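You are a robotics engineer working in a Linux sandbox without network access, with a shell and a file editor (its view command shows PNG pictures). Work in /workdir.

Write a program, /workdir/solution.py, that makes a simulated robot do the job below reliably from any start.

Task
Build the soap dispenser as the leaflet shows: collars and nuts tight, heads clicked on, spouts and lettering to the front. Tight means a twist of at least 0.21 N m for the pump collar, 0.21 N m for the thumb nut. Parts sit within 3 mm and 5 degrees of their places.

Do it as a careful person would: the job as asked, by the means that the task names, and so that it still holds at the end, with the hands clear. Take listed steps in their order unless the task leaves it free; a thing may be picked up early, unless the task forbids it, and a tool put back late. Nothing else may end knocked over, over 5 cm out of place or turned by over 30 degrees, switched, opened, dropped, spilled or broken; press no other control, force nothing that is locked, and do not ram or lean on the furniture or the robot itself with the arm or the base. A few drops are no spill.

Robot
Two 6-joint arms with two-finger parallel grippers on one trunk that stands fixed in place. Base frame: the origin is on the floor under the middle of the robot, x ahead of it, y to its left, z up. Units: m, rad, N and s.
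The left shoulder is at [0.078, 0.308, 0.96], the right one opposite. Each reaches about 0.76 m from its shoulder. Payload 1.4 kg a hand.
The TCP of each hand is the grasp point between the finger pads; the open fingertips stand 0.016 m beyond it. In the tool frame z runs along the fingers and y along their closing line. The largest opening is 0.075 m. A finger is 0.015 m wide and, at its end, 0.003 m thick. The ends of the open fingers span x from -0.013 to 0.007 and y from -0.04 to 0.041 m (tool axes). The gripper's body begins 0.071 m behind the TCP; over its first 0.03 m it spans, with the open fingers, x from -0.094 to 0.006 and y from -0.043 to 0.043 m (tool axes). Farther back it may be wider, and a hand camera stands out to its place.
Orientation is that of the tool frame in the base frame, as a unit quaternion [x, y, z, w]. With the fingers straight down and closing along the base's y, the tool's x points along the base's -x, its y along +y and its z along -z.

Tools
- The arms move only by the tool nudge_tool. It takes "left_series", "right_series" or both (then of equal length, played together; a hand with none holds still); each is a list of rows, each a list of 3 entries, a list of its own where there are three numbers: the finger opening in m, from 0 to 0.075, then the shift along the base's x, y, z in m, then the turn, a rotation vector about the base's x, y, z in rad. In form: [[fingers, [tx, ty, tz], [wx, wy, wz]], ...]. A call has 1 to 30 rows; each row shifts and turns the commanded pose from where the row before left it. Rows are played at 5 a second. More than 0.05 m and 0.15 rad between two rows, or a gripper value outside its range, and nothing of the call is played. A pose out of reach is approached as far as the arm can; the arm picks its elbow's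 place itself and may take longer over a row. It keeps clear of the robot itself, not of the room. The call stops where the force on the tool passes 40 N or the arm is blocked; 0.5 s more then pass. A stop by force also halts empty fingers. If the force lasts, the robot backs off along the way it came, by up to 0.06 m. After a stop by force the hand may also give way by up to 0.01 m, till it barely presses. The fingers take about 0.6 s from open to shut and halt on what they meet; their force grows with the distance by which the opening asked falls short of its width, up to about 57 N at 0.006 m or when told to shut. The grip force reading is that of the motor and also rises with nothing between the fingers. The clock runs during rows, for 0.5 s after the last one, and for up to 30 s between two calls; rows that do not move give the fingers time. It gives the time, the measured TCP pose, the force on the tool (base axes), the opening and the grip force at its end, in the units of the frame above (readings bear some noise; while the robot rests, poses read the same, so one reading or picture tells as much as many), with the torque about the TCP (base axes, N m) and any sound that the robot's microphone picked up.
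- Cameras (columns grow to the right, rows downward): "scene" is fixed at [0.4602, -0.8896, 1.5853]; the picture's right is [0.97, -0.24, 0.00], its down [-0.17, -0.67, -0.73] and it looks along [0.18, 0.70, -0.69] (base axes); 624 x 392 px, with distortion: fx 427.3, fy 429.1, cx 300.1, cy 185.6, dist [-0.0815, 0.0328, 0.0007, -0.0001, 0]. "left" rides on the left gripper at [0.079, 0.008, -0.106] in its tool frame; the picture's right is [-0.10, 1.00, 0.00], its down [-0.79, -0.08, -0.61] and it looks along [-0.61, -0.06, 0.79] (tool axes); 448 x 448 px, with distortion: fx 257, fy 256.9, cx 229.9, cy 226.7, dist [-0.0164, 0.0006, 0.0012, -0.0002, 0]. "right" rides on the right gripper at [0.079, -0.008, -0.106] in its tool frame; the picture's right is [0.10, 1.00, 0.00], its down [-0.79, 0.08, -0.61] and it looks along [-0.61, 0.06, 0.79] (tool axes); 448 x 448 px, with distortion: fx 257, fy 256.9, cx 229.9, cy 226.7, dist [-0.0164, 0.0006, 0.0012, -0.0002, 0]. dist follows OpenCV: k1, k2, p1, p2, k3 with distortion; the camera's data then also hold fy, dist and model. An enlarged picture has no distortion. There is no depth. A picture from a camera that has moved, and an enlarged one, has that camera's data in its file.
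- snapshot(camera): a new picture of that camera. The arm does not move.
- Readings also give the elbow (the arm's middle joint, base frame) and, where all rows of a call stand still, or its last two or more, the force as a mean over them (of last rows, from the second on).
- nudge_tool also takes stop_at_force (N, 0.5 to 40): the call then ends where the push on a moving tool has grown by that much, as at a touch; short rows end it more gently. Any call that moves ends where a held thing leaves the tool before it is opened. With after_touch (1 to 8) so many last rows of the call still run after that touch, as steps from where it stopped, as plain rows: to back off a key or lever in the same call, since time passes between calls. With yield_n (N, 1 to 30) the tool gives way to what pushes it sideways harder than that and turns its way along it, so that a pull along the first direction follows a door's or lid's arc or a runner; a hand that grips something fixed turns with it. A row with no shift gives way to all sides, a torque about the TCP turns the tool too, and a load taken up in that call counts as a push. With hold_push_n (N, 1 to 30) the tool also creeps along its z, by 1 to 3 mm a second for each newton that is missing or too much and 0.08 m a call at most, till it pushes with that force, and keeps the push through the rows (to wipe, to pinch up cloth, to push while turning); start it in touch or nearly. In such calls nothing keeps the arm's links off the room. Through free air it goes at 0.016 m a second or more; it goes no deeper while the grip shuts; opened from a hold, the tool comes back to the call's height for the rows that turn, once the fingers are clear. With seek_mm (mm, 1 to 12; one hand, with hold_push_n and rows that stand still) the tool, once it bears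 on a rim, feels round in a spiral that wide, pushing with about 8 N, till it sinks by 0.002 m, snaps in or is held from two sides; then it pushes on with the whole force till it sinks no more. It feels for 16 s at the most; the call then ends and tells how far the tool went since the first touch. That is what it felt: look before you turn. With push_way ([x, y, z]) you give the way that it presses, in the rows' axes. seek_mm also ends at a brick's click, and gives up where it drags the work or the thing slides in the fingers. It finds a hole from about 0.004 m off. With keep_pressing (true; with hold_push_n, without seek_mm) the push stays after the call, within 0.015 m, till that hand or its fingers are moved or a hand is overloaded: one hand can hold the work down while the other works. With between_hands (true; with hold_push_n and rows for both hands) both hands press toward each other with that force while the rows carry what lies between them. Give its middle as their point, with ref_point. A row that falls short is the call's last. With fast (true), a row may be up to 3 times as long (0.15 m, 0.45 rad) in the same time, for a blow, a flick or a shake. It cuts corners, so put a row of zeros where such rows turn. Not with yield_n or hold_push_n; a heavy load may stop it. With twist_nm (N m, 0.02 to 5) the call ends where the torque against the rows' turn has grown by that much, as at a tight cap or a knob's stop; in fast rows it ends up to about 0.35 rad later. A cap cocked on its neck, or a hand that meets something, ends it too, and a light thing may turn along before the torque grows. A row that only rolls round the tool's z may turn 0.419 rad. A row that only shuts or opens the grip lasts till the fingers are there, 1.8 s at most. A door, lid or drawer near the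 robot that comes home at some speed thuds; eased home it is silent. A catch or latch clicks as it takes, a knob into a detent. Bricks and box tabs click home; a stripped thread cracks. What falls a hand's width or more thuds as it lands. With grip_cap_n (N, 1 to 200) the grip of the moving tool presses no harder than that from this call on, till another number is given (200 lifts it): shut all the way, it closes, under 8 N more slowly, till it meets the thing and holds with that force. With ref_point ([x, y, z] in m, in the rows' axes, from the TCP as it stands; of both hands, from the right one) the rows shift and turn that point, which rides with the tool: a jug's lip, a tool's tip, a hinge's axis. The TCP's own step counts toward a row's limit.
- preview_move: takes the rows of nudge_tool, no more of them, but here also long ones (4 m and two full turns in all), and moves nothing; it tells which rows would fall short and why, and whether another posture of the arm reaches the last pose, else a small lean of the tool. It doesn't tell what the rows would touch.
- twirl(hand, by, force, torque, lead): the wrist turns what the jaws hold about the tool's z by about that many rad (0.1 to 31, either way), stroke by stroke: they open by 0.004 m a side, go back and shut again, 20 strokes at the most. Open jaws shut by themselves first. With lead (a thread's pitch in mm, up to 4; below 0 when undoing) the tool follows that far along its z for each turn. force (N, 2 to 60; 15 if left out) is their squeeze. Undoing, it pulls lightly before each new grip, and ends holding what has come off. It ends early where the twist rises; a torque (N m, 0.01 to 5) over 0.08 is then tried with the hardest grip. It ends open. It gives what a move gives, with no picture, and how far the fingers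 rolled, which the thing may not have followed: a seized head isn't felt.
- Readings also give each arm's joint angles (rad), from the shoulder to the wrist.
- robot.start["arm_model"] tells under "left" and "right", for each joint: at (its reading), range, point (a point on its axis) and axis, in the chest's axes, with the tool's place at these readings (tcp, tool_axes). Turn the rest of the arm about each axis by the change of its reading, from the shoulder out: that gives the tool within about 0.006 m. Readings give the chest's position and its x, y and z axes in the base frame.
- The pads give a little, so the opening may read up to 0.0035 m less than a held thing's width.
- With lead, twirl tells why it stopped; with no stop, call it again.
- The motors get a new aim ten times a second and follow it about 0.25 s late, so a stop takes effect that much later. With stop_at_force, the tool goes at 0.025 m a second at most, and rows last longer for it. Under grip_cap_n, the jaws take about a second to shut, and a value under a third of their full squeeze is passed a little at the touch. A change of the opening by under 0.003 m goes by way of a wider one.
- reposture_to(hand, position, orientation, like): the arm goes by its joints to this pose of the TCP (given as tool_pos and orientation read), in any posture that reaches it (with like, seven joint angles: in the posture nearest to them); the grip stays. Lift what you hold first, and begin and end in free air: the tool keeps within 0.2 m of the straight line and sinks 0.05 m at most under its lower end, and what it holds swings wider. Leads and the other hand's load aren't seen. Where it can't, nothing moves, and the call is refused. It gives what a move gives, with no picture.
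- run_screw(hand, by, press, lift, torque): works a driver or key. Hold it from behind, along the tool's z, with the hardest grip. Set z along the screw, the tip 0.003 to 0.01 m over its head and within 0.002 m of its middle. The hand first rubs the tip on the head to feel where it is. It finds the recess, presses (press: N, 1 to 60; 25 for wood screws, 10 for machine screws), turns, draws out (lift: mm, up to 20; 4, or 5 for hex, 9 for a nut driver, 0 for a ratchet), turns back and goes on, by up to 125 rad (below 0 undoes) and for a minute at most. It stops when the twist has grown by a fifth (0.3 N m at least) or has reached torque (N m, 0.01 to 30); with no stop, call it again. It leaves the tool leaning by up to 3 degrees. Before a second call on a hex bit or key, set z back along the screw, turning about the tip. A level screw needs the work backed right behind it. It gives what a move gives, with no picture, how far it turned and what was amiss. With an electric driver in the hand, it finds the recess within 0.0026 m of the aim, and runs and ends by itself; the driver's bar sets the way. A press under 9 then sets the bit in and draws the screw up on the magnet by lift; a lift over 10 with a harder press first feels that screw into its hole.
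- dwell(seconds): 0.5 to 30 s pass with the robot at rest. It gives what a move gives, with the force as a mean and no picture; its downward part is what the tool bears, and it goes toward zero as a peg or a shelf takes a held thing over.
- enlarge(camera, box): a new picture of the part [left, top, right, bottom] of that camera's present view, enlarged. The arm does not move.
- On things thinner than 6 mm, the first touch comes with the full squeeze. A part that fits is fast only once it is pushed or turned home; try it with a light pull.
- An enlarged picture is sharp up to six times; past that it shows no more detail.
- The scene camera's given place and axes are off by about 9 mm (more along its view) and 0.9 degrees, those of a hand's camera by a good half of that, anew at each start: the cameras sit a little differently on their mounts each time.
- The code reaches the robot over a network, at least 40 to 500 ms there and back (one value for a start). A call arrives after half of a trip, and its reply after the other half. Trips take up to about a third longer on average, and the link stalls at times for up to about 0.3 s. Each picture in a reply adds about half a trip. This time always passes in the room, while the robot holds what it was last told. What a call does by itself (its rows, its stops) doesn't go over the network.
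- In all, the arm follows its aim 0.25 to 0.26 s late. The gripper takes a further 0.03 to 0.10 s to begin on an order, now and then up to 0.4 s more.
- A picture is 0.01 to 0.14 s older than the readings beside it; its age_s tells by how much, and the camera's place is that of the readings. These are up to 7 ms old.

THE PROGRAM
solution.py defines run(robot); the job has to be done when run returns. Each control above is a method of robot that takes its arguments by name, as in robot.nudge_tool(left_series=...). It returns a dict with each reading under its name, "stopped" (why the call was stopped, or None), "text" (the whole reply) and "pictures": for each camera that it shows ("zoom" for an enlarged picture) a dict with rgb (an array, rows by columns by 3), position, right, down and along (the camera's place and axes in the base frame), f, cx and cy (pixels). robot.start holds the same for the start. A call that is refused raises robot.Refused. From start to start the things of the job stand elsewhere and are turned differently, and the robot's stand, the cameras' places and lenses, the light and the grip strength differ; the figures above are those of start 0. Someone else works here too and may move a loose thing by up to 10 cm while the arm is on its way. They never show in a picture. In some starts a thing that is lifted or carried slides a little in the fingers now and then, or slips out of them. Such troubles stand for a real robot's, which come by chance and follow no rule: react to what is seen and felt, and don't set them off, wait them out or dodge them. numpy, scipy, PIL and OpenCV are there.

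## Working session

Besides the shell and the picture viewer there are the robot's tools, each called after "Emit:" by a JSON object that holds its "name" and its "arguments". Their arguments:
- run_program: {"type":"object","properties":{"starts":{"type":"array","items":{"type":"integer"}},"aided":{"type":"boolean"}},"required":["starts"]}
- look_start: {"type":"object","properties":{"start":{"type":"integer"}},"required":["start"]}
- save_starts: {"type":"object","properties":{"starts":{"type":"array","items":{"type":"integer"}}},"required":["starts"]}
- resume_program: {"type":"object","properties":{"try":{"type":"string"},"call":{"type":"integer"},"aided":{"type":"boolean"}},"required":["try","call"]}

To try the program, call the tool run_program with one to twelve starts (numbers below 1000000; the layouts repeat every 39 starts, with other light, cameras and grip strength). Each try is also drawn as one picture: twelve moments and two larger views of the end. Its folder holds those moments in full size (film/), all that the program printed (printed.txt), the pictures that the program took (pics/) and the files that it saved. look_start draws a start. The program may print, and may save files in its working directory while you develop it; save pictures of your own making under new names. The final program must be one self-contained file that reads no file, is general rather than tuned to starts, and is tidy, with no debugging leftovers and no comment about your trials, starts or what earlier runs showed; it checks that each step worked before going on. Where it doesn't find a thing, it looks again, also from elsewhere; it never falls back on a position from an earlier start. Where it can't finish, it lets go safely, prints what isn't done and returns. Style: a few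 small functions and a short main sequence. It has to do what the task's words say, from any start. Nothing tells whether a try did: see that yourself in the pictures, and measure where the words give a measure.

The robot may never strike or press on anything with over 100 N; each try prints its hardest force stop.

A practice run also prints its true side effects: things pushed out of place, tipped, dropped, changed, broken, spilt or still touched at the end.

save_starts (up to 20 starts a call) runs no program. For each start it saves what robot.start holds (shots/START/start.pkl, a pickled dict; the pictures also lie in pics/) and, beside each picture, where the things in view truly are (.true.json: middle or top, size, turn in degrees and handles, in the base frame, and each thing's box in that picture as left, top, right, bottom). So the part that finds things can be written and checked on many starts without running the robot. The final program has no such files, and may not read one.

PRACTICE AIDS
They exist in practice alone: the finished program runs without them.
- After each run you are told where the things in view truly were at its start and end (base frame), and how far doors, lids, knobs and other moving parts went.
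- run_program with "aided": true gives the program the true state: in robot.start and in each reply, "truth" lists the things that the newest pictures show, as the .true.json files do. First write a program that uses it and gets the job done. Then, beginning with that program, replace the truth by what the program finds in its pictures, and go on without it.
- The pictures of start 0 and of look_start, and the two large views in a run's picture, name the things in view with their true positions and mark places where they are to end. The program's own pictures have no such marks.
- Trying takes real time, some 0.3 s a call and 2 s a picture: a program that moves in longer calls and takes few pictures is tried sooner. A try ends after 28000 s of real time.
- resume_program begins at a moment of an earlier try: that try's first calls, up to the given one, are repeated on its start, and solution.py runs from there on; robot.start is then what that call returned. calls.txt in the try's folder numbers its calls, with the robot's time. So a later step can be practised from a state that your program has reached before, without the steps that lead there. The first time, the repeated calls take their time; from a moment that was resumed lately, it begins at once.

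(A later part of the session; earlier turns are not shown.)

```bash
cd /workdir; cat src/d_arm.py src/e_cell.py
```

```text
# ---------------------------------------------------------------- what is believed about poses

class Belief:
    """A Kalman filter over the errors of all its members: arms, cameras and things."""

    def __init__(self):
        self.cov, self.members = np.zeros((0, 0)), []

    def join(self, member, size):
        member.belief, member.slot = self, slice(len(self.cov), len(self.cov) + size)
        self.cov = np.pad(self.cov, (0, size))
        self.members.append(member)

    def fade(self, slot, keep, spread):
        """Scales down what is known of some errors and adds fresh doubt to them."""
        keep = keep * np.ones(len(spread))
        self.cov[slot] *= keep[:, None]
        self.cov[:, slot] *= keep
        self.cov[slot, slot] += np.diag(np.square(spread))

    def relation(self, viewer, thing):
        """The pose of a thing in the viewer's frame, and how it changes with the errors."""
        pose = thing.pose()
        return inv(viewer.pose()) @ pose, adjoint(inv(pose)) @ (thing.twists() - viewer.twists())

    def expect(self, viewer, thing):
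        pose, J = self.relation(viewer, thing)
        return pose, J @ self.cov @ J.T

    def learn(self, viewer, thing, seen, weight, pull=0):
        total = np.zeros(len(self.cov))
        for _ in range(3):
            pose, J = self.relation(viewer, thing)
            gain = self.cov @ J.T @ np.linalg.inv(np.eye(6) + weight @ J @ self.cov @ J.T)
            step = gain @ (weight @ (log6(inv(pose) @ seen) + J @ total) + pull) - total
            total += step
            for member in self.members:
                member.correct(step[member.slot])
        self.cov -= gain @ weight @ J @ self.cov
        self.cov = (self.cov + self.cov.T) / 2


class Thing:
    """Something with a pose in the frame of its parent: the room (None), an arm or another thing."""

    def __init__(self, belief, name, shape=None):
        self.name, self.shape, self.parent, self.local = name, shape, None, None
        belief.join(self, 6)

    def put(self, parent, local, spread, pivot=None):
        self.parent, self.local = parent, local
        self.belief.fade(self.slot, 0, 0 * spread)
        self.loosen(spread, pivot)

    def loosen(self, spread, pivot=None):
        """Adds doubt, in the parent's axes and about the thing's origin or a pivot."""
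        lever = adjoint(np.eye(4) if pivot is None else shift(pivot - self.local[:3, 3]))
        self.belief.cov[self.slot, self.slot] += lever * spread ** 2 @ lever.T

    def spin(self, spread):
        """Adds doubt about the turn round the thing's own axis."""
        twist = np.r_[0, 0, 0, spread * self.local[:3, Z]]
        self.belief.cov[self.slot, self.slot] += np.outer(twist, twist)

    def forget(self):
        self.parent, self.local = None, None

    def placed(self):
        return self.local is not None and (not isinstance(self.parent, Thing) or self.parent.placed())

    def outer(self):
        return self.parent.pose() if self.parent else np.eye(4)

    def pose(self):
        return self.outer() @ self.local

    def twists(self):
        J = self.parent.twists() if self.parent else np.zeros((6, len(self.belief.cov)))
        J[:, self.slot] = adjoint(self.outer() @ shift(self.local[:3, 3]))
        return J

    def correct(self, step):
        if self.local is not None:
            self.local = nudged(self.local, step)


# ---------------------------------------------------------------- one arm

FRICTION = np.array([[7.5, 3, 4.5, 12.5, 14, 13.5], [0, 2.5, 2.5, 7, 0, 0]]) * 1e-3     # rad, and rad per N m of load
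SAG, SAG_GAIN = np.array([0, -4, -1, 0, 0, 0]) * 1e-3, np.array([0, .15, .15, .12, .15, 0])     # command less reading at rest
STIFFNESS = np.array([80, 80, 80, 10, 10, 10])           # N m per rad
# A joint's error is an offset, a sag under gravity, a backlash and a drift that changes as the arm moves.
ERRORS = np.array([[0] * 6, [0, 1, 3, 7, 7, 0], [-3, -1, 0, 0, -2, -3], [0] * 6]) * 1e-3
ERROR_SPREAD = np.array([[35] * 6, [0, 1, 2, 5, 5, 0], [1.5, 1, 1, 1, 2, 2], [1.5, 1.5, 2, 4, 4, 4]]) * 1e-3


class Arm:
    def __init__(self, robot, belief, name):
        self.robot, self.name, self.side = robot, name, 1 if name == 'left' else -1
        self.base, self.lens = np.array([.06, .3 * self.side, .96]), robot.start['pictures'][name]
        gripper_grey = self.lens['rgb'][370:440, 160:300].mean((0, 1))
        self.balance = gripper_grey.mean() / gripper_grey
        belief.join(self, ERRORS.size)
        belief.fade(self.slot, 0, ERROR_SPREAD.ravel())
        self.errors, self.way, self.sag, self.held, self.snapped = ERRORS.copy(), np.zeros(6), SAG, None, False
        self.opening, self.command, self.wall = WIDEST, self.tool_reading(robot.start), np.inf
        self.q = solve_joints(self.base, self.command)
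        self.read(robot.start)
        self.mount = inv(self.command) @ camera_pose(self.lens)
        self.camera = Thing(belief, 'camera')
        self.camera.put(self, self.mount, doubt(4.5, 4.5, .4, .4))

    def tool_reading(self, reply):
        T = shift(reply[self.name + '_tool_pos'])
        T[:3, :3] = Rotation.from_quat(reply[self.name + '_orientation']).as_matrix()
        return T

    def read(self, reply):
        self.width, self.squeeze = reply[self.name + '_gripper_width'], reply[self.name + '_gripper_force']
        self.twist, self.angles = reply[self.name + '_ft_torque'][Z], list(reply[self.name + '_joint angles'])
        self.snapped |= 'snap' in reply['text']
        self.arrive(solve_joints(self.base, self.tool_reading(reply)))

    def arrive(self, q, jolt=0.):
        keep = np.exp(-np.linalg.norm(q - self.q) / .6 - jolt)
        self.q = q
        self.errors[-1] *= keep
        self.belief.fade(slice(self.slot.stop - 6, self.slot.stop), keep, ERROR_SPREAD[-1] * np.sqrt(1 - keep ** 2))

    def causes(self, q):
        return np.array([np.ones(6), gravity_torques(joint_frames(self.base, q)), self.way, np.ones(6)])

    def error(self, q):
        return (self.errors * self.causes(q)).sum(0)

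    def dead_band(self, q):
        """How far friction lets each joint trail its command."""
        return FRICTION[0] + FRICTION[1] * abs(gravity_torques(joint_frames(self.base, q)))

    def joints(self):
        return self.q + self.error(self.q)

    def frames(self):
        return joint_frames(self.base, self.joints())

    def pose(self):
        return self.frames()[-1]

    def bodies(self, margin=0):
        frames, shapes = self.frames(), (*limb_shapes(margin), hand_shape(round(self.width / MM)))
        return list(zip(shapes, frames[[2, 6, 6]]))

    def twists(self):
        J = np.zeros((6, len(self.belief.cov)))
        J[:, self.slot] = np.tile(joint_twists(self.frames(), np.zeros(3)), 4) * self.causes(self.q).ravel()
        return J

    def correct(self, step):
        self.errors += step.reshape(-1, 6)

    def wall_room(self, q):
        """How far the wrist's motors stay from the wall at one or many sets of joint angles."""
        swing, upper, fore, lean = q[..., 0], q[..., 1], q[..., 1:3].sum(-1), q[..., 1:4].sum(-1)
        reach = SHOULDER + UPPER * np.sin(upper) + FORE * np.cos(fore) + RISE * np.sin(fore)
        sticking_out = np.maximum(reach * np.sin(swing) + .095, (reach - WRIST * np.sin(lean)) * np.sin(swing) + .08)
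        return self.wall - self.base[Y] - sticking_out

    def slack(self, T):
        """How far the joints stay from their limits, and from the wall, in one or many tool poses."""
        q = solve_joints(self.base, T)
        read = q - self.errors[0]
        return np.min([np.minimum(read - LOWEST, HIGHEST - read).min(-1), q[..., 2] - LOWEST[2], 3 * self.wall_room(q)], 0)

    def send(self, commands, **options):
        """Plays commanded joint angles, one a row."""
        rows, limit = [], np.array([.049, .148]) * (3 if options.get('fast') else 1)
        for q in commands:
            target = joint_frames(self.base, within_limits(q))[-1]
            step = gap(self.command, target)
            count = int((np.linalg.norm(step.reshape(2, 3), axis=1) / limit).max()) + 1
            rows += [[self.opening, *(step / count).reshape(2, 3).tolist()]] * count
            self.command = target
        for first in range(0, len(rows), 30):
            reply = self.robot.nudge_tool(**{self.name + '_series': rows[first:first + 30]}, **options)
            self.read(reply)
            if reply['stopped']:
                self.command = self.tool_reading(reply)
                raise Trouble(f'the {self.name} arm was {reply["stopped"]}')
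        return reply

    def settle(self):
        """Commands the very pose that the arm is in, which also makes the command known again after a stop."""
        T = joint_frames(self.base, self.q + self.sag)[-1]
        try:
            reply = self.robot.reposture_to(hand=self.name, position=T[:3, 3].tolist(), like=self.angles,
                                            orientation=Rotation.from_matrix(T[:3, :3]).as_quat().tolist())
        except self.robot.Refused:
            self.send([self.q + self.sag] * 2)
        else:
            self.read(reply)
            self.command = self.tool_reading(reply) if reply['stopped'] else T

    def follow(self, path, pace=1., hold=2, lead=0, **options):
        """Moves along true joint angles, leading each joint by its dead band; tells which way each went last."""
        path = np.array([self.q] + [q - self.error(q) for q in path])
        tools = [joint_frames(self.base, q)[-1] for q in path]
        steps = np.linalg.norm(np.reshape(list(map(gap, tools, tools[1:])), (-1, 2, 3)), axis=2)
        along = np.r_[0, np.cumsum((steps / [.04, .125]).max(1) / pace + 1e-6)]
        count = int(along[-1] + 1.6 * min(along[-1], 1)) + 1
        speed = np.minimum(np.minimum(.55 * np.arange(1, count + 1), .15 * np.arange(count, 0, -1) ** 1.6), 1)
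        marks = np.cumsum(speed) / speed.sum() * along[-1]
        commands, anchor, way = [], self.q, np.zeros(6)
        for q in np.transpose([np.interp(marks, along, joint) for joint in path.T]):
            moves = abs(q - anchor) > .003
            way, anchor = np.where(moves, np.sign(q - anchor), way), np.where(moves, q, anchor)
            commands.append(q + self.sag + lead + self.dead_band(q) * way - self.errors[2] * (way - self.way) * abs(way))
        self.way = np.where(way, way, self.way)
        self.send(commands + commands[-1:] * hold, **options)
        return way

    def sweep(self, poses, steady=False, **options):
        """Moves through tool poses in free air, by the joints; if it is to be steady, it waits for a joint that trails."""
        corners = [self.joints(), *solve_joints(self.base, np.array(poses))]
        way = self.follow([q for a, b in zip(corners, corners[1:]) for q in np.linspace(a, b, 7)[1:]], **options)
        aim = solve_joints(self.base, self.command)
        lag = lambda: aim - self.q - self.sag - self.dead_band(self.q) * way
        if steady and abs(lag()).max() > .04:
            self.send([aim] * 5)
        self.sag = self.sag + SAG_GAIN * np.clip(lag(), -.012, .012) * abs(way)

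    def slide(self, *poses, pace=.4, **options):
        """Moves through tool poses along straight lines."""
        corners = [self.pose(), *poses]
        line = [between(a, b, share) for a, b in zip(corners, poses) for share in (.25, .5, .75, 1)]
        self.follow(solve_joints(self.base, np.array(line)), pace, **options)

    def miss(self, target, tip, above):
        """How far the tool's point tip is off a target and how the joints change that.

        With a height above the target, the miss is that of the spot where sinking would bring it down.
        """
        frames = self.frames()
        now = frames[-1] @ shift(tip)
        miss, J = gap(now, target @ shift(tip)), joint_twists(frames, now[:3, 3])
        shear = np.eye(6) - np.outer(J[:, 1] / J[Z, 1] * [1, 1, 0, 1, 1, 1] * bool(above), np.eye(6)[Z])
        return shear @ miss + above * np.eye(6)[Z], shear @ J

    def trim(self, target, tip, allowed, above=0, tries=6):
        """Taps the sticky joints until the miss is as small as allowed; tells whether it already was."""
        urge, asked, before = np.zeros(6), np.zeros(6), self.q
        for count in range(tries):
            miss, J = self.miss(target, tip, above)
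            if (abs(miss) < allowed).all():
                return count == 0
            step = least_effort(J / allowed[:, None], miss / allowed)
            moved = (self.q - before) * np.sign(asked)
            stuck, wild = (step * asked > 0) & (moved < .4 * abs(asked)), moved > 1.4 * abs(asked) + .003
            urge = np.clip(np.select([stuck, wild], [urge + .35, urge - .5], np.minimum(urge, 0)), -.6, 1)
            tap = np.sign(step) * self.dead_band(self.q) * (1.25 + urge) + np.clip(1.4 * step, -.02, .02)
            asked, before = step, self.q
            self.send(self.q + self.sag + step + np.outer([1, 0, 0], tap * (step != 0)))
            self.way = np.clip(self.way + (self.q - before) * (step != 0) / .0025, -1, 1)
        return False

    def pushing(self, force):
        """How far the commanded joint angles must lead for the fingers to push with a force."""
        frames = self.frames()
        return force @ joint_twists(frames, apply(frames[-1], PINCH))[:3] / STIFFNESS

    def sink(self, depth, force):
        """Lowers the hand by its shoulder alone; tells whether it got so deep without pressing harder than force."""
        height, push = lambda: apply(self.pose(), PINCH)[Z], -2
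        floor, self.way[1] = height() - depth, 1
        while height() > floor and push <= force:
            before, lead = height(), self.sag + self.pushing(-max(push, 0) * UP)
            lead[1] += self.dead_band(self.q)[1] + .014 + .004 * min(push, 0)
            self.send([self.q + lead] * 2)
            push = push + max(1, push / 3) if before - height() < .7 * MM else min(push, max(push - 1, -2))
        return height() <= floor

    def press(self, force):
        lead = self.sag + self.pushing(-force * UP)
        lead[1] += self.dead_band(self.q)[1]
        self.send([self.q + lead] * 2)

    def relax(self, opening):
        """Stops bearing on what the fingers hold, then opens them."""
        self.send([self.q + self.sag] * 2)
        self.grip(opening)

    def grip(self, opening, force=200):
        self.opening = float(np.clip(opening, 0, WIDEST))
        self.send([solve_joints(self.base, self.command)], grip_cap_n=force)

    def photograph(self, points=None, margin=.01):
        """An enlarged view of these points of the room, or the whole view."""
        size = len(self.lens['rgb']) - 1
        middle, half = np.full(2, size / 2), size / 2
        if points is not None:
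            seen = apply(inv(self.camera.pose()), points)
            depth = np.maximum(seen[:, 2:], .04)
            pixels = np.clip(seen[:, :2] / depth * self.lens['f'] + [self.lens['cx'], self.lens['cy']], 0, size)
            half = np.clip(np.ptp(pixels, axis=0).max() / 2 + margin * self.lens['f'] / depth.mean(), 38, half)
            middle = np.clip((pixels.min(0) + pixels.max(0)) / 2, half, size - half)
        picture = self.robot.enlarge(camera=self.name, box=np.r_[middle - half, middle + half].tolist())['pictures']['zoom']
        self.arrive(solve_joints(self.base, camera_pose(picture) @ inv(self.mount)), .03)
        return View(picture, self.balance)


def least_effort(J, miss):
    """Joint steps that remove a scaled miss, sparing the big joints and leaving alone all that it can."""
    ease = np.array([1.5, 1.5, 1, 6, 6, 6]) * 1e-3 * max(1, abs(miss).max() / 2)
    solve = lambda free: ease * free * np.linalg.solve(
        (J * ease * free).T @ (J * ease * free) + .1 * np.eye(6), (J * ease * free).T @ miss)
    free = np.ones(6)
    for joint in 2, 0, 1, 5, 3, 4:
        trial = free * (np.arange(6) != joint)
        if abs(miss - J @ solve(trial)).max() < .7:
            free = trial
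    return solve(free)


# ---------------------------------------------------------------- the work place and how it is looked at

NESTED, ADRIFT = doubt(1.5, .4, 2, 2), doubt(60, .4, .3, 8)


def apparent_radius(view, arm, shape):
    """About how many pixels a shape on the table reaches from its middle."""
    return view.focus / (arm.camera.pose()[Z, 3] - TABLE) * np.linalg.norm(np.ptp(shape.points, axis=0)) / 2.4


class Seat(collections.namedtuple('Seat', 'parent local entry clear mouth rest lead')):
    """Where a part belongs.

    Above that place it meets the tight fit at entry, is free of all at clear and meets its thread, whose pitch is
    lead, at rest; mouth is the height of the tight fit's rim.
    """

    def pose(self):
        return self.parent.pose() @ self.local

    def height(self, thing):
        return (inv(self.pose()) @ thing.pose())[Z, 3]

    def holds(self, thing):
        return thing.parent is self.parent and self.height(thing) < .0025 + (self.entry if self.lead else 0)


def seats(cell):
    """Every part with its seat, in the leaflet's order."""
    def on(parent, x, y, z, entry, clear=0, mouth=0, rest=0, lead=0):
        sizes = np.array([entry, clear or entry, mouth or entry, rest, lead]) * MM
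        return Seat(parent, shift(x * MM, y * MM, z * MM), *sizes)

    bracket, rows = cell.bracket, sorted(ROWS.values())
    return {**{plate: on(bracket, -34, y, 15, 11) for plate, y in zip(cell.plates[::-1], rows)},
            **{refill: on(bracket, 0, y, 5, 21) for refill, y in zip(cell.refills[::-1], rows)},
            **{insert: on(refill, 0, 0, 11.5, 35.5, 112.5, 112.5) for insert, refill in zip(cell.inserts, cell.refills)},
            **{collar: on(refill, 0, 0, 112.5, 14, 38, rest=8.5, lead=3) for collar, refill in zip(cell.collars, cell.refills)},
            cell.bar: on(bracket, 0, 0, 113.8, 22.2, 41),
            **{nut: on(bracket, 0, y, 121.8, 14.2, rest=9, lead=1.25) for nut, y in zip(cell.nuts, POSTS)},
            **{head: on(insert, 0, 0, 130.8, 8.2) for head, insert in zip(cell.heads, cell.inserts)}}


class Cell:
    """The arms, the things, and what the cameras tell about them."""

    def __init__(self, robot):
        self.belief = belief = Belief()
        self.left, self.right = self.arms = [Arm(robot, belief, name) for name in ('left', 'right')]
        self.mats = [Thing(belief, 'left mat', left_mat_shape(True)), Thing(belief, 'right mat', right_mat_shape())]
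        self.room, self.fence = room_shape(35), room_shape(230)
        self.trunk = Shape().box((-100, 185), (-450, 450), (740, 900), 20)
        self.keep_out = Shape().lathe((240, 0), (240, 165))     # where a bracket that is lost may stand
        self.bracket = Thing(belief, 'bracket', bracket_shape())
        self.plates = [Thing(belief, colour + ' plate', plate_shape(colour)) for colour in ROWS]
        self.refills = [Thing(belief, colour + ' refill', refill_shape(colour)) for colour in ROWS]
        self.inserts, self.collars, self.heads, self.nuts = (
            [Thing(belief, f'{name} {k + 1}', shape()) for k in range(count)] for name, shape, count in (
                ('insert', insert_shape, 3), ('collar', collar_shape, 3), ('head', head_shape, 3),
                ('nut', nut_shape, 2)))
        self.bar = Thing(belief, 'lock bar', bar_shape())
        self.things = [member for member in belief.members if getattr(member, 'shape', None)]
        self.seats, self.missing, self.dice = seats(self), {}, np.random.default_rng(0)
        self.troubles = Trouble, robot.Refused, ValueError

    def other(self, arm):
        return self.arms[arm is self.left]

    def known(self, *but):
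        return [thing for thing in self.things if thing.placed() and thing not in but]

    def floor(self, points):
        """Index of the mat under each point, or -1 for the table."""
        index = np.full(len(points), -1)
        for k, mat in enumerate(self.mats):
            if mat.local is not None:
                block = mat.shape.blocks[0]
                index[(abs(apply(inv(mat.pose()), points) - block[:3]) < block[3:6])[:, :2].all(1)] = k
        return index

    def hang_screens(self, view, arm, thing):
        to_camera = inv(arm.camera.pose())
        view.screens = [(other.shape, to_camera @ other.pose(), 0 if other is thing.parent else .6 * MM)
                        for other in self.known(thing)]
        view.screens += [(shape, to_camera @ pose, 4 * MM) for shape, pose in self.other(arm).bodies()]
        view.screens += [(arm.bodies()[-1][0], to_camera @ arm.pose(), 1.5 * MM)]

    def measure(self, view, arm, thing, least=GOOD_FIT):
        """Fits a thing near where it is believed to be, and learns from the fit if it is good."""
        self.hang_screens(view, arm, thing)
        fit = best_fit(view, thing.shape, *self.belief.expect(arm.camera, thing))
        good = fit is not None and fit.surprise < 45 and (fit.score > .38 or fit.count >= 25 and fit.merit() > least)
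        if good:
            self.belief.learn(arm.camera, thing, fit.pose, fit.weight, fit.pull)
        return good

    def look(self, arm, *things, at=None, margin=.012, least=GOOD_FIT):
        """Measures things in one picture that frames them, or the points at; tells which were seen."""
        points = np.concatenate([apply(thing.pose(), thing.shape.points) for thing in things]) if at is None else at
        view = arm.photograph(points, margin)
        return [self.measure(view, arm, thing, least) for thing in things]

    def measure_fingers(self, arm):
        """Learns from the fingers' outline how the camera sits on the hand."""
        view = arm.photograph(apply(arm.pose(), np.zeros((1, 3))), arm.width / 2 + .024)
        fit = best_fit(view, hand_shape(round(arm.width / MM)), *self.belief.expect(arm.camera, arm), 5)
        good = fit is not None and fit.merit() > .25
        if good:
            self.belief.learn(arm.camera, arm, fit.pose, fit.weight, fit.pull)
        return good

    def resting_poses(self, view, arm, thing, region, spacing, yaws):
        """Batches of poses, turned alike, in which a thing could rest on pixels of its colour."""
        shape, camera = thing.shape, arm.camera.pose()
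        mask = cv2.dilate(view.mask(shape.colour).astype(np.uint8), np.ones((5, 5))) | view.blind
        pixels = np.mgrid[:view.size[0]:spacing, :view.size[1]:spacing].reshape(2, -1).T
        rays = view.rays(pixels[view.sample(mask, pixels) > 0]) @ camera[:3, :3].T
        rays = rays[rays[:, Z] < -.1]
        bulk = shape.blocks[shape.blocks[:, 3:6].prod(1).argmax(), :3]
        for rest in shape.rests:
            on = lambda level: camera[:3, 3] + rays * ((level + apply(rest, bulk)[Z] - camera[Z, 3]) / rays[:, Z])[:, None]
            places = on(TABLE + MAT * ((self.floor(on(TABLE + MAT / 2)) >= 0) | (thing in self.mats)))
            places = places[region(places)]
            for yaw in yaws(rest) if len(places) else ():
                poses = np.tile(turn(Z, yaw) @ rest, (len(places), 1, 1))
                poses[:, :3, 3] = places - poses[0, :3, :3] @ bulk
                yield poses

    def likely_poses(self, view, arm, thing, region, sector, spacing):
        shape, to_camera = thing.shape, inv(arm.camera.pose())
        step = np.clip(1.5 * spacing / apparent_radius(view, arm, shape), 3 * DEG, 15 * DEG)

        def yaws(rest):
            half = min(sector, np.pi / len(shape.turns)) if rest[Z, Z] ** 2 > .99 else np.pi
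            return np.arange(-int(half / step), int(half / step) + 1) * step

        batches, blurred = list(self.resting_poses(view, arm, thing, region, spacing, yaws)), view.blurred(spacing / 2)
        if not batches:
            return []
        poses = np.concatenate(batches)
        scores = np.concatenate([sightings(blurred, shape, to_camera, batch, spacing) for batch in batches])
        best = np.argsort(-scores)[:min(3000, (scores > scores.max() / 3).sum())]
        marks = np.c_[poses[best, :3, 3], poses[best, 2, :3] * .03, poses[best, :2, 2] * .03, poses[best, :2, 0] * .03 / len(shape.turns)]
        return [poses[best[k]] for k in peaks(scores[best], marks, .018, 6)]

    def discover(self, view, arm, thing, region, sector=np.pi, nests=()):
        """Searches a view for a thing that sits in one of its nests, or rests in a region, turned within a sector."""
        thing.forget()
        self.hang_screens(view, arm, thing)
        view.blind = view.shadow(*view.screens[-4:])
        spacing = int(np.clip(apparent_radius(view, arm, thing.shape) / 16, 3, 11))
        for options in lambda: nests, lambda: [(None, T) for T in self.likely_poses(view, arm, thing, region, sector, spacing)]:
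            tried = [(*self.try_pose(view, arm, thing, *option, spacing), option) for option in options()]
            merit, fit, (parent, local) = max(tried, key=lambda entry: entry[0], default=(0, None, (None, None)))
            if merit > GOOD_FIND:
                thing.put(parent, local, NESTED if parent else ADRIFT)
                return fit
        thing.forget()

    def try_pose(self, view, arm, thing, parent, local, spacing):
        thing.put(parent, local, NESTED if parent else ADRIFT)
        if self.crowded(thing):
            return 0, None
        self.hang_screens(view, arm, thing)
        shape, (expected, cov) = thing.shape, self.belief.expect(arm.camera, thing)
        fit = best_fit(view, shape, expected, cov if parent else pinned(view, shape, expected, cov, spacing), 2)
        if not fit or fit.count < 20:
            return 0, None
        spill = 0 if parent else coloured_share(view, shape.colour, view.pixels(apply(fit.pose, halo(view, shape, fit.pose))))[0]
        return fit.merit() * fit.tint * (1 - spill / 2) ** 2, fit

    def crowded(self, thing):
        """Whether a thing, as it is believed to lie, would be deep inside another."""
        core = apply(thing.pose(), thing.shape.core)
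        return any((other.shape.distance(apply(inv(other.pose()), core)) < 0).mean() > .3
                   for other in self.known(thing, *self.mats))
```

```bash
cd /workdir; cat src/f_move.py src/g_plan.py
```

```text
# ---------------------------------------------------------------- moving without touching

def obstacles(cell, *but):
    fixed = [(cell.trunk, np.eye(4))]
    if cell.mats[1].local is not None:
        fixed.append((cell.room, cell.mats[1].pose()))
    if cell.bracket in cell.missing:
        fixed.append((cell.keep_out, shift(*cell.missing[cell.bracket][:2], TABLE)))
    return fixed + bodies_of(cell.known(*but))


def bodies_of(things):
    return [(thing.shape, thing.pose()) for thing in things]


def surroundings(cell, arm):
    return obstacles(cell, arm.held) + cell.other(arm).bodies(45)


def clearance(balls, poses, bodies, far=.05):
    """For each pose, the least distance from spheres in its frame to these bodies."""
    centres = balls[:, :3] @ poses[:, :3, :3].swapaxes(1, 2) + poses[:, None, :3, 3]
    radii, room = np.tile(balls[:, 3], (len(poses), 1)), np.full(centres.shape[:2], far)
    for shape, pose in bodies:
        local = apply(inv(pose), centres)
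        near = (abs(local - shape.middle()) < np.ptp(shape.points, axis=0) / 2 + far + radii[..., None]).all(2)
        room[near] = np.minimum(room[near], shape.distance(local[near]) - radii[near])
    return room.min(1)


def as_balls(points):
    return np.c_[points, np.zeros(len(points))]


def laden_balls(arm):
    load = [as_balls(apply(arm.held.local, arm.held.shape.cloud))] if arm.held else []
    return np.concatenate([hand_balls(arm.width), hand_balls(max(arm.width, arm.opening)), *load])


def raised(arm, T, height):
    """A pose within reach that is like T, but at least so high."""
    outward = unit((T[:3, 3] - arm.base) * [1, 1, 0])
    lift = UP * max(height - T[Z, 3], 0)
    options = np.array([nudged(T, np.r_[lift - .06 * k * outward * DEG * 6, np.cross(outward, UP) * k * 3 * DEG])
                        for k in range(16)])
    return options[np.minimum(arm.slack(options), .03).argmax()]


def room_along(arm, corners, bodies):
    """The tool poses on a way through some corners, and the room that each body and the wall leave in them."""
    joints = [arm.joints(), *map(within_limits, solve_joints(arm.base, np.array(corners)))]
    joints = np.concatenate([np.linspace(a, b, int(abs(b - a).max() / .03) + 2) for a, b in zip(joints, joints[1:])])
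    poses, balls = np.array([joint_frames(arm.base, q)[-1] for q in joints]), laden_balls(arm)
    return poses, np.array([clearance(balls, poses, [body]) for body in bodies] + [arm.wall_room(joints) + .01])


def rate_way(arm, corners, bodies):
    """The length of a way through tool poses, and a cost for flying close or low."""
    (poses, room), balls = room_along(arm, corners, bodies), laden_balls(arm)
    steps = np.diff(poses[:, :3, 3], axis=0)
    along = np.r_[0, np.cumsum(np.linalg.norm(steps, axis=1))]
    wanted = np.minimum(np.minimum(room[:, :1] - .002 + .2 * along, room[:, -1:] - .002 + .2 * (along[-1] - along)), .028)
    lack = np.maximum(wanted - room, 0) * np.where(room < .006, 2, 1 - np.clip(room, 0, .03) / .04)
    low = (poses[1:, Z, :3] @ balls[:, :3].T - balls[:, 3]).min(1) + poses[1:, Z, 3] < TABLE + .135
    return along[-1], 60 * lack.max(1).sum() + 3 * max(np.linalg.norm(steps[low, :2], axis=1).sum() - .05, 0)


def strikes(cell, arm, corners):
    room = room_along(arm, corners, obstacles(cell, arm.held)[1:] + cell.other(arm).bodies(10))[1]
    return (room.min(1) < np.minimum(room[:, [0, -1]].min(1), 0) - .002).any()


def ways_to(cell, arm, target):
    """Ways in order of simplicity, each with the risk at which the search may end after it."""
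    yield [target], .02
    for height in np.arange(.85, 1.11, .05):
        start, end = (raised(arm, T, height) for T in (arm.pose(), target))
        yield [start, end, target], .05 + .5 * (height - .85)
    for count in range(60):
        height = cell.dice.uniform(.9, 1.1)
        vias = [nudged(raised(arm, T, height), cell.dice.normal(0, doubt(40, 0, 8, 12))) for T in (arm.pose(), target)]
        vias = [vias[0], home(arm), vias[1]] if count % 3 == 0 else vias
        if (arm.slack(np.array(vias)) > 0).all():
            yield [*vias, target], .5 + count / 40


def go(cell, arm, target, steady=True):
    """Takes the hand to a pose by a short way that keeps clear of everything."""
    bodies, ways = surroundings(cell, arm), []
    for corners, bearable in ways_to(cell, arm, target):
        length, risk = rate_way(arm, corners, bodies)
        ways.append((length + risk, risk, corners))
        if min(ways, key=lambda way: way[0])[1] < bearable:
            break
    for _, _, corners in sorted(ways, key=lambda way: way[0]):
        if not strikes(cell, arm, corners):
            return arm.sweep(corners, steady, hold=3 * steady)
    raise Trouble(f'the {arm.name} hand has no free way')


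def home(arm):
    return hand_at([.27, .36 if arm.side > 0 else -.44, 1.07], 0, 15 * DEG)


def take_turn(cell, arm):
    """Sends the other arm home before this one works."""
    other = cell.other(arm)
    if np.linalg.norm(gap(other.pose(), home(other))[:3]) > .06:
        go(cell, other, home(other), steady=False)


def vantage(cell, arm, point, distance, yaw=0., pitch=15., room=.035, drawback=lambda eye: 0):
    """A free pose from which the camera sees a point well, near the given yaw off the arm's line and pitch."""
    line = np.arctan2(*(point - arm.base)[1::-1])
    options = np.array(list(itertools.product(range(-90, 91, 15), range(-16, 57, 8), (8, 16, 24), (1, 1.15, 1.3, 1.6))))
    poses = np.array([hand_at([0, 0, 0], line + a * DEG, b * DEG) for a, b, _, _ in options])
    sight = np.c_[-np.sin(options[:, 2] * DEG), 0 * options[:, 2], np.cos(options[:, 2] * DEG)] * options[:, 3:] * distance
    poses[:, :3, 3] = point - np.einsum('nij,nj->ni', poses[:, :3, :3], sight + arm.mount[:3, 3])
    slack = arm.slack(poses)
    costs = (((options - [yaw, pitch, 18, 1]) / [30, 15, 10, .25]) ** 2).sum(1) + (.14 / np.maximum(slack, .06)) ** 2
    order = np.argsort(costs)
    order = order[slack[order] > .06][:300]
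    order = order[clearance(laden_balls(arm), poses[order], surroundings(cell, arm), room + .001) > room]
    least, best = np.inf, None
    for k in itertools.takewhile(lambda k: costs[k] < least, order):
        cost = costs[k] + drawback(apply(poses[k], arm.mount[:3, 3]))
        if cost < least:
            least, best = cost, poses[k]
    return best


def view_from(cell, arm, point, distance, yaw=0., pitch=15., room=.035):
    take_turn(cell, arm)
    pose = vantage(cell, arm, np.asarray(point), distance, yaw, pitch, room)
    if pose is not None:
        go(cell, arm, pose)
    return pose is not None


# ---------------------------------------------------------------- finding things

def centre(thing):
    return apply(thing.pose(), thing.shape.middle())


def within(point, radius):
    return lambda places: np.linalg.norm((places - point)[:, :2], axis=1) < radius


def on_table(cell):
    def region(places):
        x, y, _ = apply(inv(cell.mats[1].pose()), places).T
        return (x > -.29) & (x < np.where(y > .42, .22, .07)) & (y > -.4) & (y < WALL)
    return region


def search_near(cell, arm, thing, place, radius=.03, **options):
    """Searches for a thing around a place, from near by and enlarged, and learns from what is seen."""
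    size = np.linalg.norm(np.ptp(thing.shape.points, axis=0))
    for yaw in 0, 40:
        if view_from(cell, arm, place, .17 + radius + .55 * size, yaw, 10, .05):
            view = arm.photograph(place[None], radius + .55 * size)
            fit = cell.discover(view, arm, thing, within(place, radius + size / 4), nests=nests(cell, thing), **options)
            if fit:
                cell.belief.learn(arm.camera, thing, fit.pose, fit.weight, fit.pull)
                return True
    thing.forget()
    return False


def comb(cell, things, lookouts, region, distance=.4, **options):
    """Looks at places (arm, point, yaw) one after another until all these things are found."""
    for arm, point, yaw in lookouts:
        if things and view_from(cell, arm, point, distance, yaw, 10):
            view = arm.photograph()
            glimpsed = [thing for thing in things if cell.discover(view, arm, thing, region, **options)]
            found = [thing for thing in glimpsed if search_near(cell, arm, thing, centre(thing), **options)]
            things = [thing for thing in things if thing not in found]
    if things:
        raise Trouble('cannot find the ' + ', '.join(thing.name for thing in things))


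def calibrate(cell, arm, mat):
    """Finds how the camera sits, finds the arm's mat, and learns the joints' errors from several views of it."""
    for opening in .02, .04, .03, .012:
        arm.grip(opening)
        if cell.measure_fingers(arm) and opening > .02:
            break
    arm.opening = WIDEST
    lookouts = [(arm, [x, y * arm.side, TABLE], 0) for y in (.3, .45, .15) for x in (.43, .55, .33)]
    comb(cell, [mat], lookouts, lambda places: places[:, Y] * arm.side > 0, .46, sector=20 * DEG)
    for yaw, pitch, distance in (0, 30, .4), (-60, 15, .38), (-30, -5, .36), (60, 15, .38), (30, 35, .36):
        if view_from(cell, arm, centre(mat) * [1, 1, 0] + UP * TABLE, distance, yaw, pitch, .05):
            cell.look(arm, mat)


def nests(cell, thing):
    """Where a part may sit in the kit's holders or, once it was lost, in its seat: (parent, pose in it)."""
    (left, right), found = cell.mats, []
    if thing in cell.plates:
        found = [(left, shift(.075, y, 0)) for y in (.09, 0, -.09)]
    if thing in cell.inserts:
        found = [(right, shift(0, y, .0035)) for y in (.062, 0, -.062)]
    if thing is cell.bar:
        found = [(left, shift(0, 0, .008))]
    if thing in cell.missing and (seat := cell.seats.get(thing)) and seat.parent.placed():
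        found += [(seat.parent, seat.local @ shift(0, 0, z)) for z in np.arange(0, min(seat.entry, .016), .002)]
    return found


def take_stock(cell, arm, mat, things):
    """Finds the small parts on a mat; gives those that are not there."""
    middle = centre(mat) * [1, 1, 0] + UP * TABLE
    for yaw, ahead in (0, .02), (0, .12), (-35, .06), (35, .06):
        if things and view_from(cell, arm, middle + [ahead, 0, ahead / 2], .3, yaw):
            view = arm.photograph(apply(mat.pose(), mat.shape.points), .02)
            cell.measure(view, arm, mat)
            for thing in list(things):
                region = lambda places: (cell.floor(places) == cell.mats.index(mat)) & (not nests(cell, thing))
                fit = cell.discover(view, arm, thing, region, nests=nests(cell, thing))
                if fit:
                    cell.belief.learn(arm.camera, thing, fit.pose, fit.weight, fit.pull)
                    things.remove(thing)
    return things


def table_lookouts(cell, point):
    """Places from which to search the table, those near a point first."""
    places = apply(cell.mats[1].pose(), [(x, y, 0) for x in (-.17, .03) for y in (-.2, .05, .3, .55, .8)])
    places = sorted(places, key=lambda place: np.linalg.norm(place - point))
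    return [(cell.arms[int(place[Y] < -.05)], place, yaw) for yaw in (0, 45, -45) for place in places]


def survey(cell):
    for arm in cell.arms:
        arm.sweep([home(arm)])
    calibrate(cell, cell.right, cell.mats[1])
    cell.left.wall = apply(cell.mats[1].pose(), [-.1, WALL, 0])[Y]
    calibrate(cell, cell.left, cell.mats[0])
    cell.mats[0].shape = left_mat_shape()
    missing = take_stock(cell, cell.right, cell.mats[1], cell.inserts + cell.collars + cell.nuts + cell.heads)
    between_mats = (centre(cell.mats[0]) + centre(cell.mats[1])) / 2 * [1, 1, 0] + UP * TABLE
    lookouts = [(cell.right, between_mats, 0), *table_lookouts(cell, between_mats)]
    comb(cell, [cell.bracket], lookouts, on_table(cell), .42)
    for arm in cell.right, cell.left:
        if view_from(cell, arm, centre(cell.bracket), .36, 0, 20):
            cell.look(arm, cell.bracket)
    missing += take_stock(cell, cell.left, cell.mats[0], cell.plates + [cell.bar])
    comb(cell, cell.refills + missing, table_lookouts(cell, centre(cell.mats[0]) + [.1, 0, 0]), on_table(cell), .4)


# ---------------------------------------------------------------- choosing grips and stopovers

def pitch_of(tools):
    return np.arctan2(-tools[..., Z, X], -tools[..., Z, Z])


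def backed_off(tools, distance):
    """Tool poses drawn back and up from what the open fingers are around."""
    out = tools.copy()
    out[..., :3, 3] += distance * unit(UP - tools[..., :3, Z])
    return out


def pose_costs(arm, tools, *also):
    """How awkward tool poses are for an arm that must also reach some others; infinite if it cannot."""
    slack = np.min([arm.slack(poses) for poses in (tools, *also)], 0)
    tilt = ((pitch_of(tools) - 20 * DEG) / (35 * DEG)) ** 2 + (tools[..., Z, Y] / .4) ** 2
    roll = (solve_joints(arm.base, tools)[..., 5] / 1.8) ** 2
    return np.where(slack > .03, (.12 / (abs(slack) + .03)) ** 2 + tilt + roll, np.inf)


def crowding(tools, opening, bodies):
    """A cost for how near the open hand comes to these bodies; infinite if it touches them."""
    balls, costs = hand_balls(opening), 0
    for part, margin, weight in (balls[:, Z] > -.035, .01, 1), (balls[:, Z] < -.035, .014, 5):
        room = np.array([clearance(balls[part], tools, [body], margin) for body in bodies])
        costs = costs + np.where(room.min(0) > 0, weight * ((1 - room / margin) ** 2).sum(0), np.inf)
    return costs


def grip_costs(cell, thing, grips, poses, rise, ignored=()):
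    """The cost of holding a thing in each of these poses (rows) with each arm and grip (columns)."""
    tools, widths, extras, _, spins = map(np.array, zip(*grips))
    tools, bodies = poses[:, None] @ tools, obstacles(cell, thing, *ignored)
    costs = np.stack([pose_costs(arm, tools, shift(rise * UP) @ tools, backed_off(tools, .06)) for arm in cell.arms], 1)
    lowest = (tools[..., Z, :3] @ BODY_BALLS[:, :3].T - BODY_BALLS[:, 3]).min(-1) * MM + tools[..., Z, 3]
    costs += np.where(lowest > TABLE, extras + 12 * (spins > 0) * (rise > LIFT), np.inf)[:, None]
    costs[:, [arm.held not in (None, thing) for arm in cell.arms]] = np.inf
    for width in np.unique(widths):
        rows, columns = np.nonzero(np.isfinite(costs).any(1) & (widths == width))
        costs[rows, :, columns] += crowding(tools[rows, columns], width + .012, bodies)[:, None]
    return costs.reshape(len(poses), -1)


def free_places(cell, thing, region=lambda places: True, count=5):
    """Poses in which a thing could rest on open, level ground, all ways round."""
    grid = np.array(list(itertools.product(np.arange(-.2, .12, .02), np.arange(.1, .98, .02), [0])))
    places = apply(cell.mats[1].pose(), grid)
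    reach = np.ptp(thing.shape.points, axis=0).max() / 2
    floors = np.array([cell.floor(places + step) for step in circle(reach, 0, count=8)])
    places[:, Z] = TABLE + MAT * (floors[0] >= 0)
    spots = np.array([shift(place + .024 * UP) for place in places])
    bodies = [body for body in obstacles(cell, thing) if body[0] is not cell.room]
    room = clearance(np.array([[0, 0, .1, 0]]), spots, [(cell.fence, cell.mats[1].pose())], .12)
    for shape, pose in bodies:
        points = apply(pose, shape.cloud)
        points = points[points[:, Z] > TABLE + MAT + .003]
        if len(points):
            room = np.minimum(room, np.linalg.norm(places[:, None, :2] - points[:, :2], axis=2).min(1))
    far = np.min([np.linalg.norm((places - arm.base)[:, :2], axis=1) for arm in cell.arms], 0)
    fit = (np.ptp(floors, axis=0) == 0) & (room > reach + .012) & region(places)
    scores = np.where(fit, 1 + room - 2 * (far - .38) ** 2, -1)
    rests = [rest @ spin for rest in thing.shape.rests for spin in thing.shape.turns[::2 if rest[Z, Z] < .9 else 99]]
    return np.array([shift(places[k]) @ turn(Z, yaw) @ rest for k in peaks(scores, places, .07, count)
                     for yaw in np.arange(0, 360, 20) * DEG for rest in rests]).reshape(-1, 4, 4)


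def lift_out(cell, thing):
    """How far a thing must rise straight up to come free of what it sits in."""
    if thing.parent is cell.seats[thing].parent:
        return cell.seats[thing].clear + .01
    return .128 if thing.parent and thing in cell.inserts else LIFT


def first_grips(cell, thing, ignored=()):
    """The grips to choose from, and what it costs to begin with each of them in each hand."""
    if thing.parent in cell.arms:
        grips = [Grip(inv(thing.local), thing.parent.width), *thing.shape.grips]
        costs = np.where(np.arange(2 * len(grips)) == cell.arms.index(thing.parent) * len(grips), 0, np.inf)
    else:
        grips = thing.shape.grips
        costs = grip_costs(cell, thing, grips, thing.pose()[None], lift_out(cell, thing), ignored)[0]
    worthy = (costs <= costs.min() + 6).reshape(2, -1).any(0) & (costs.min() < np.inf) | [grip.cost < LAST_RESORT for grip in grips]
    return list(itertools.compress(grips, worthy)), costs[np.tile(worthy, 2)]


def plan_move(cell, thing, goals, rise):
    """The arm and grip for the first move towards one of the goal poses, where it ends, and whether that is the goal."""
    grips, start = first_grips(cell, thing)
    ends, onward = goals, grip_costs(cell, thing, grips, goals, rise)
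    if (start + onward).min() > 6 and len(stops := free_places(cell, thing)):
        ends, resting = np.r_[goals, stops], grip_costs(cell, thing, grips, stops, LIFT)
        for _ in range(3):
            onward = np.r_[onward[:len(goals)], resting + 3 + (resting + onward.min(0)).min(1)[:, None]]
    end, option = np.unravel_index((start + onward).argmin(), onward.shape)
    if not np.isfinite(start[option] + onward[end, option]):
        raise Trouble(f'no grip brings the {thing.name} to its place', thing)
    side, index = divmod(option, len(grips))
    return cell.arms[side], grips[index], ends[end], end < len(goals)
```

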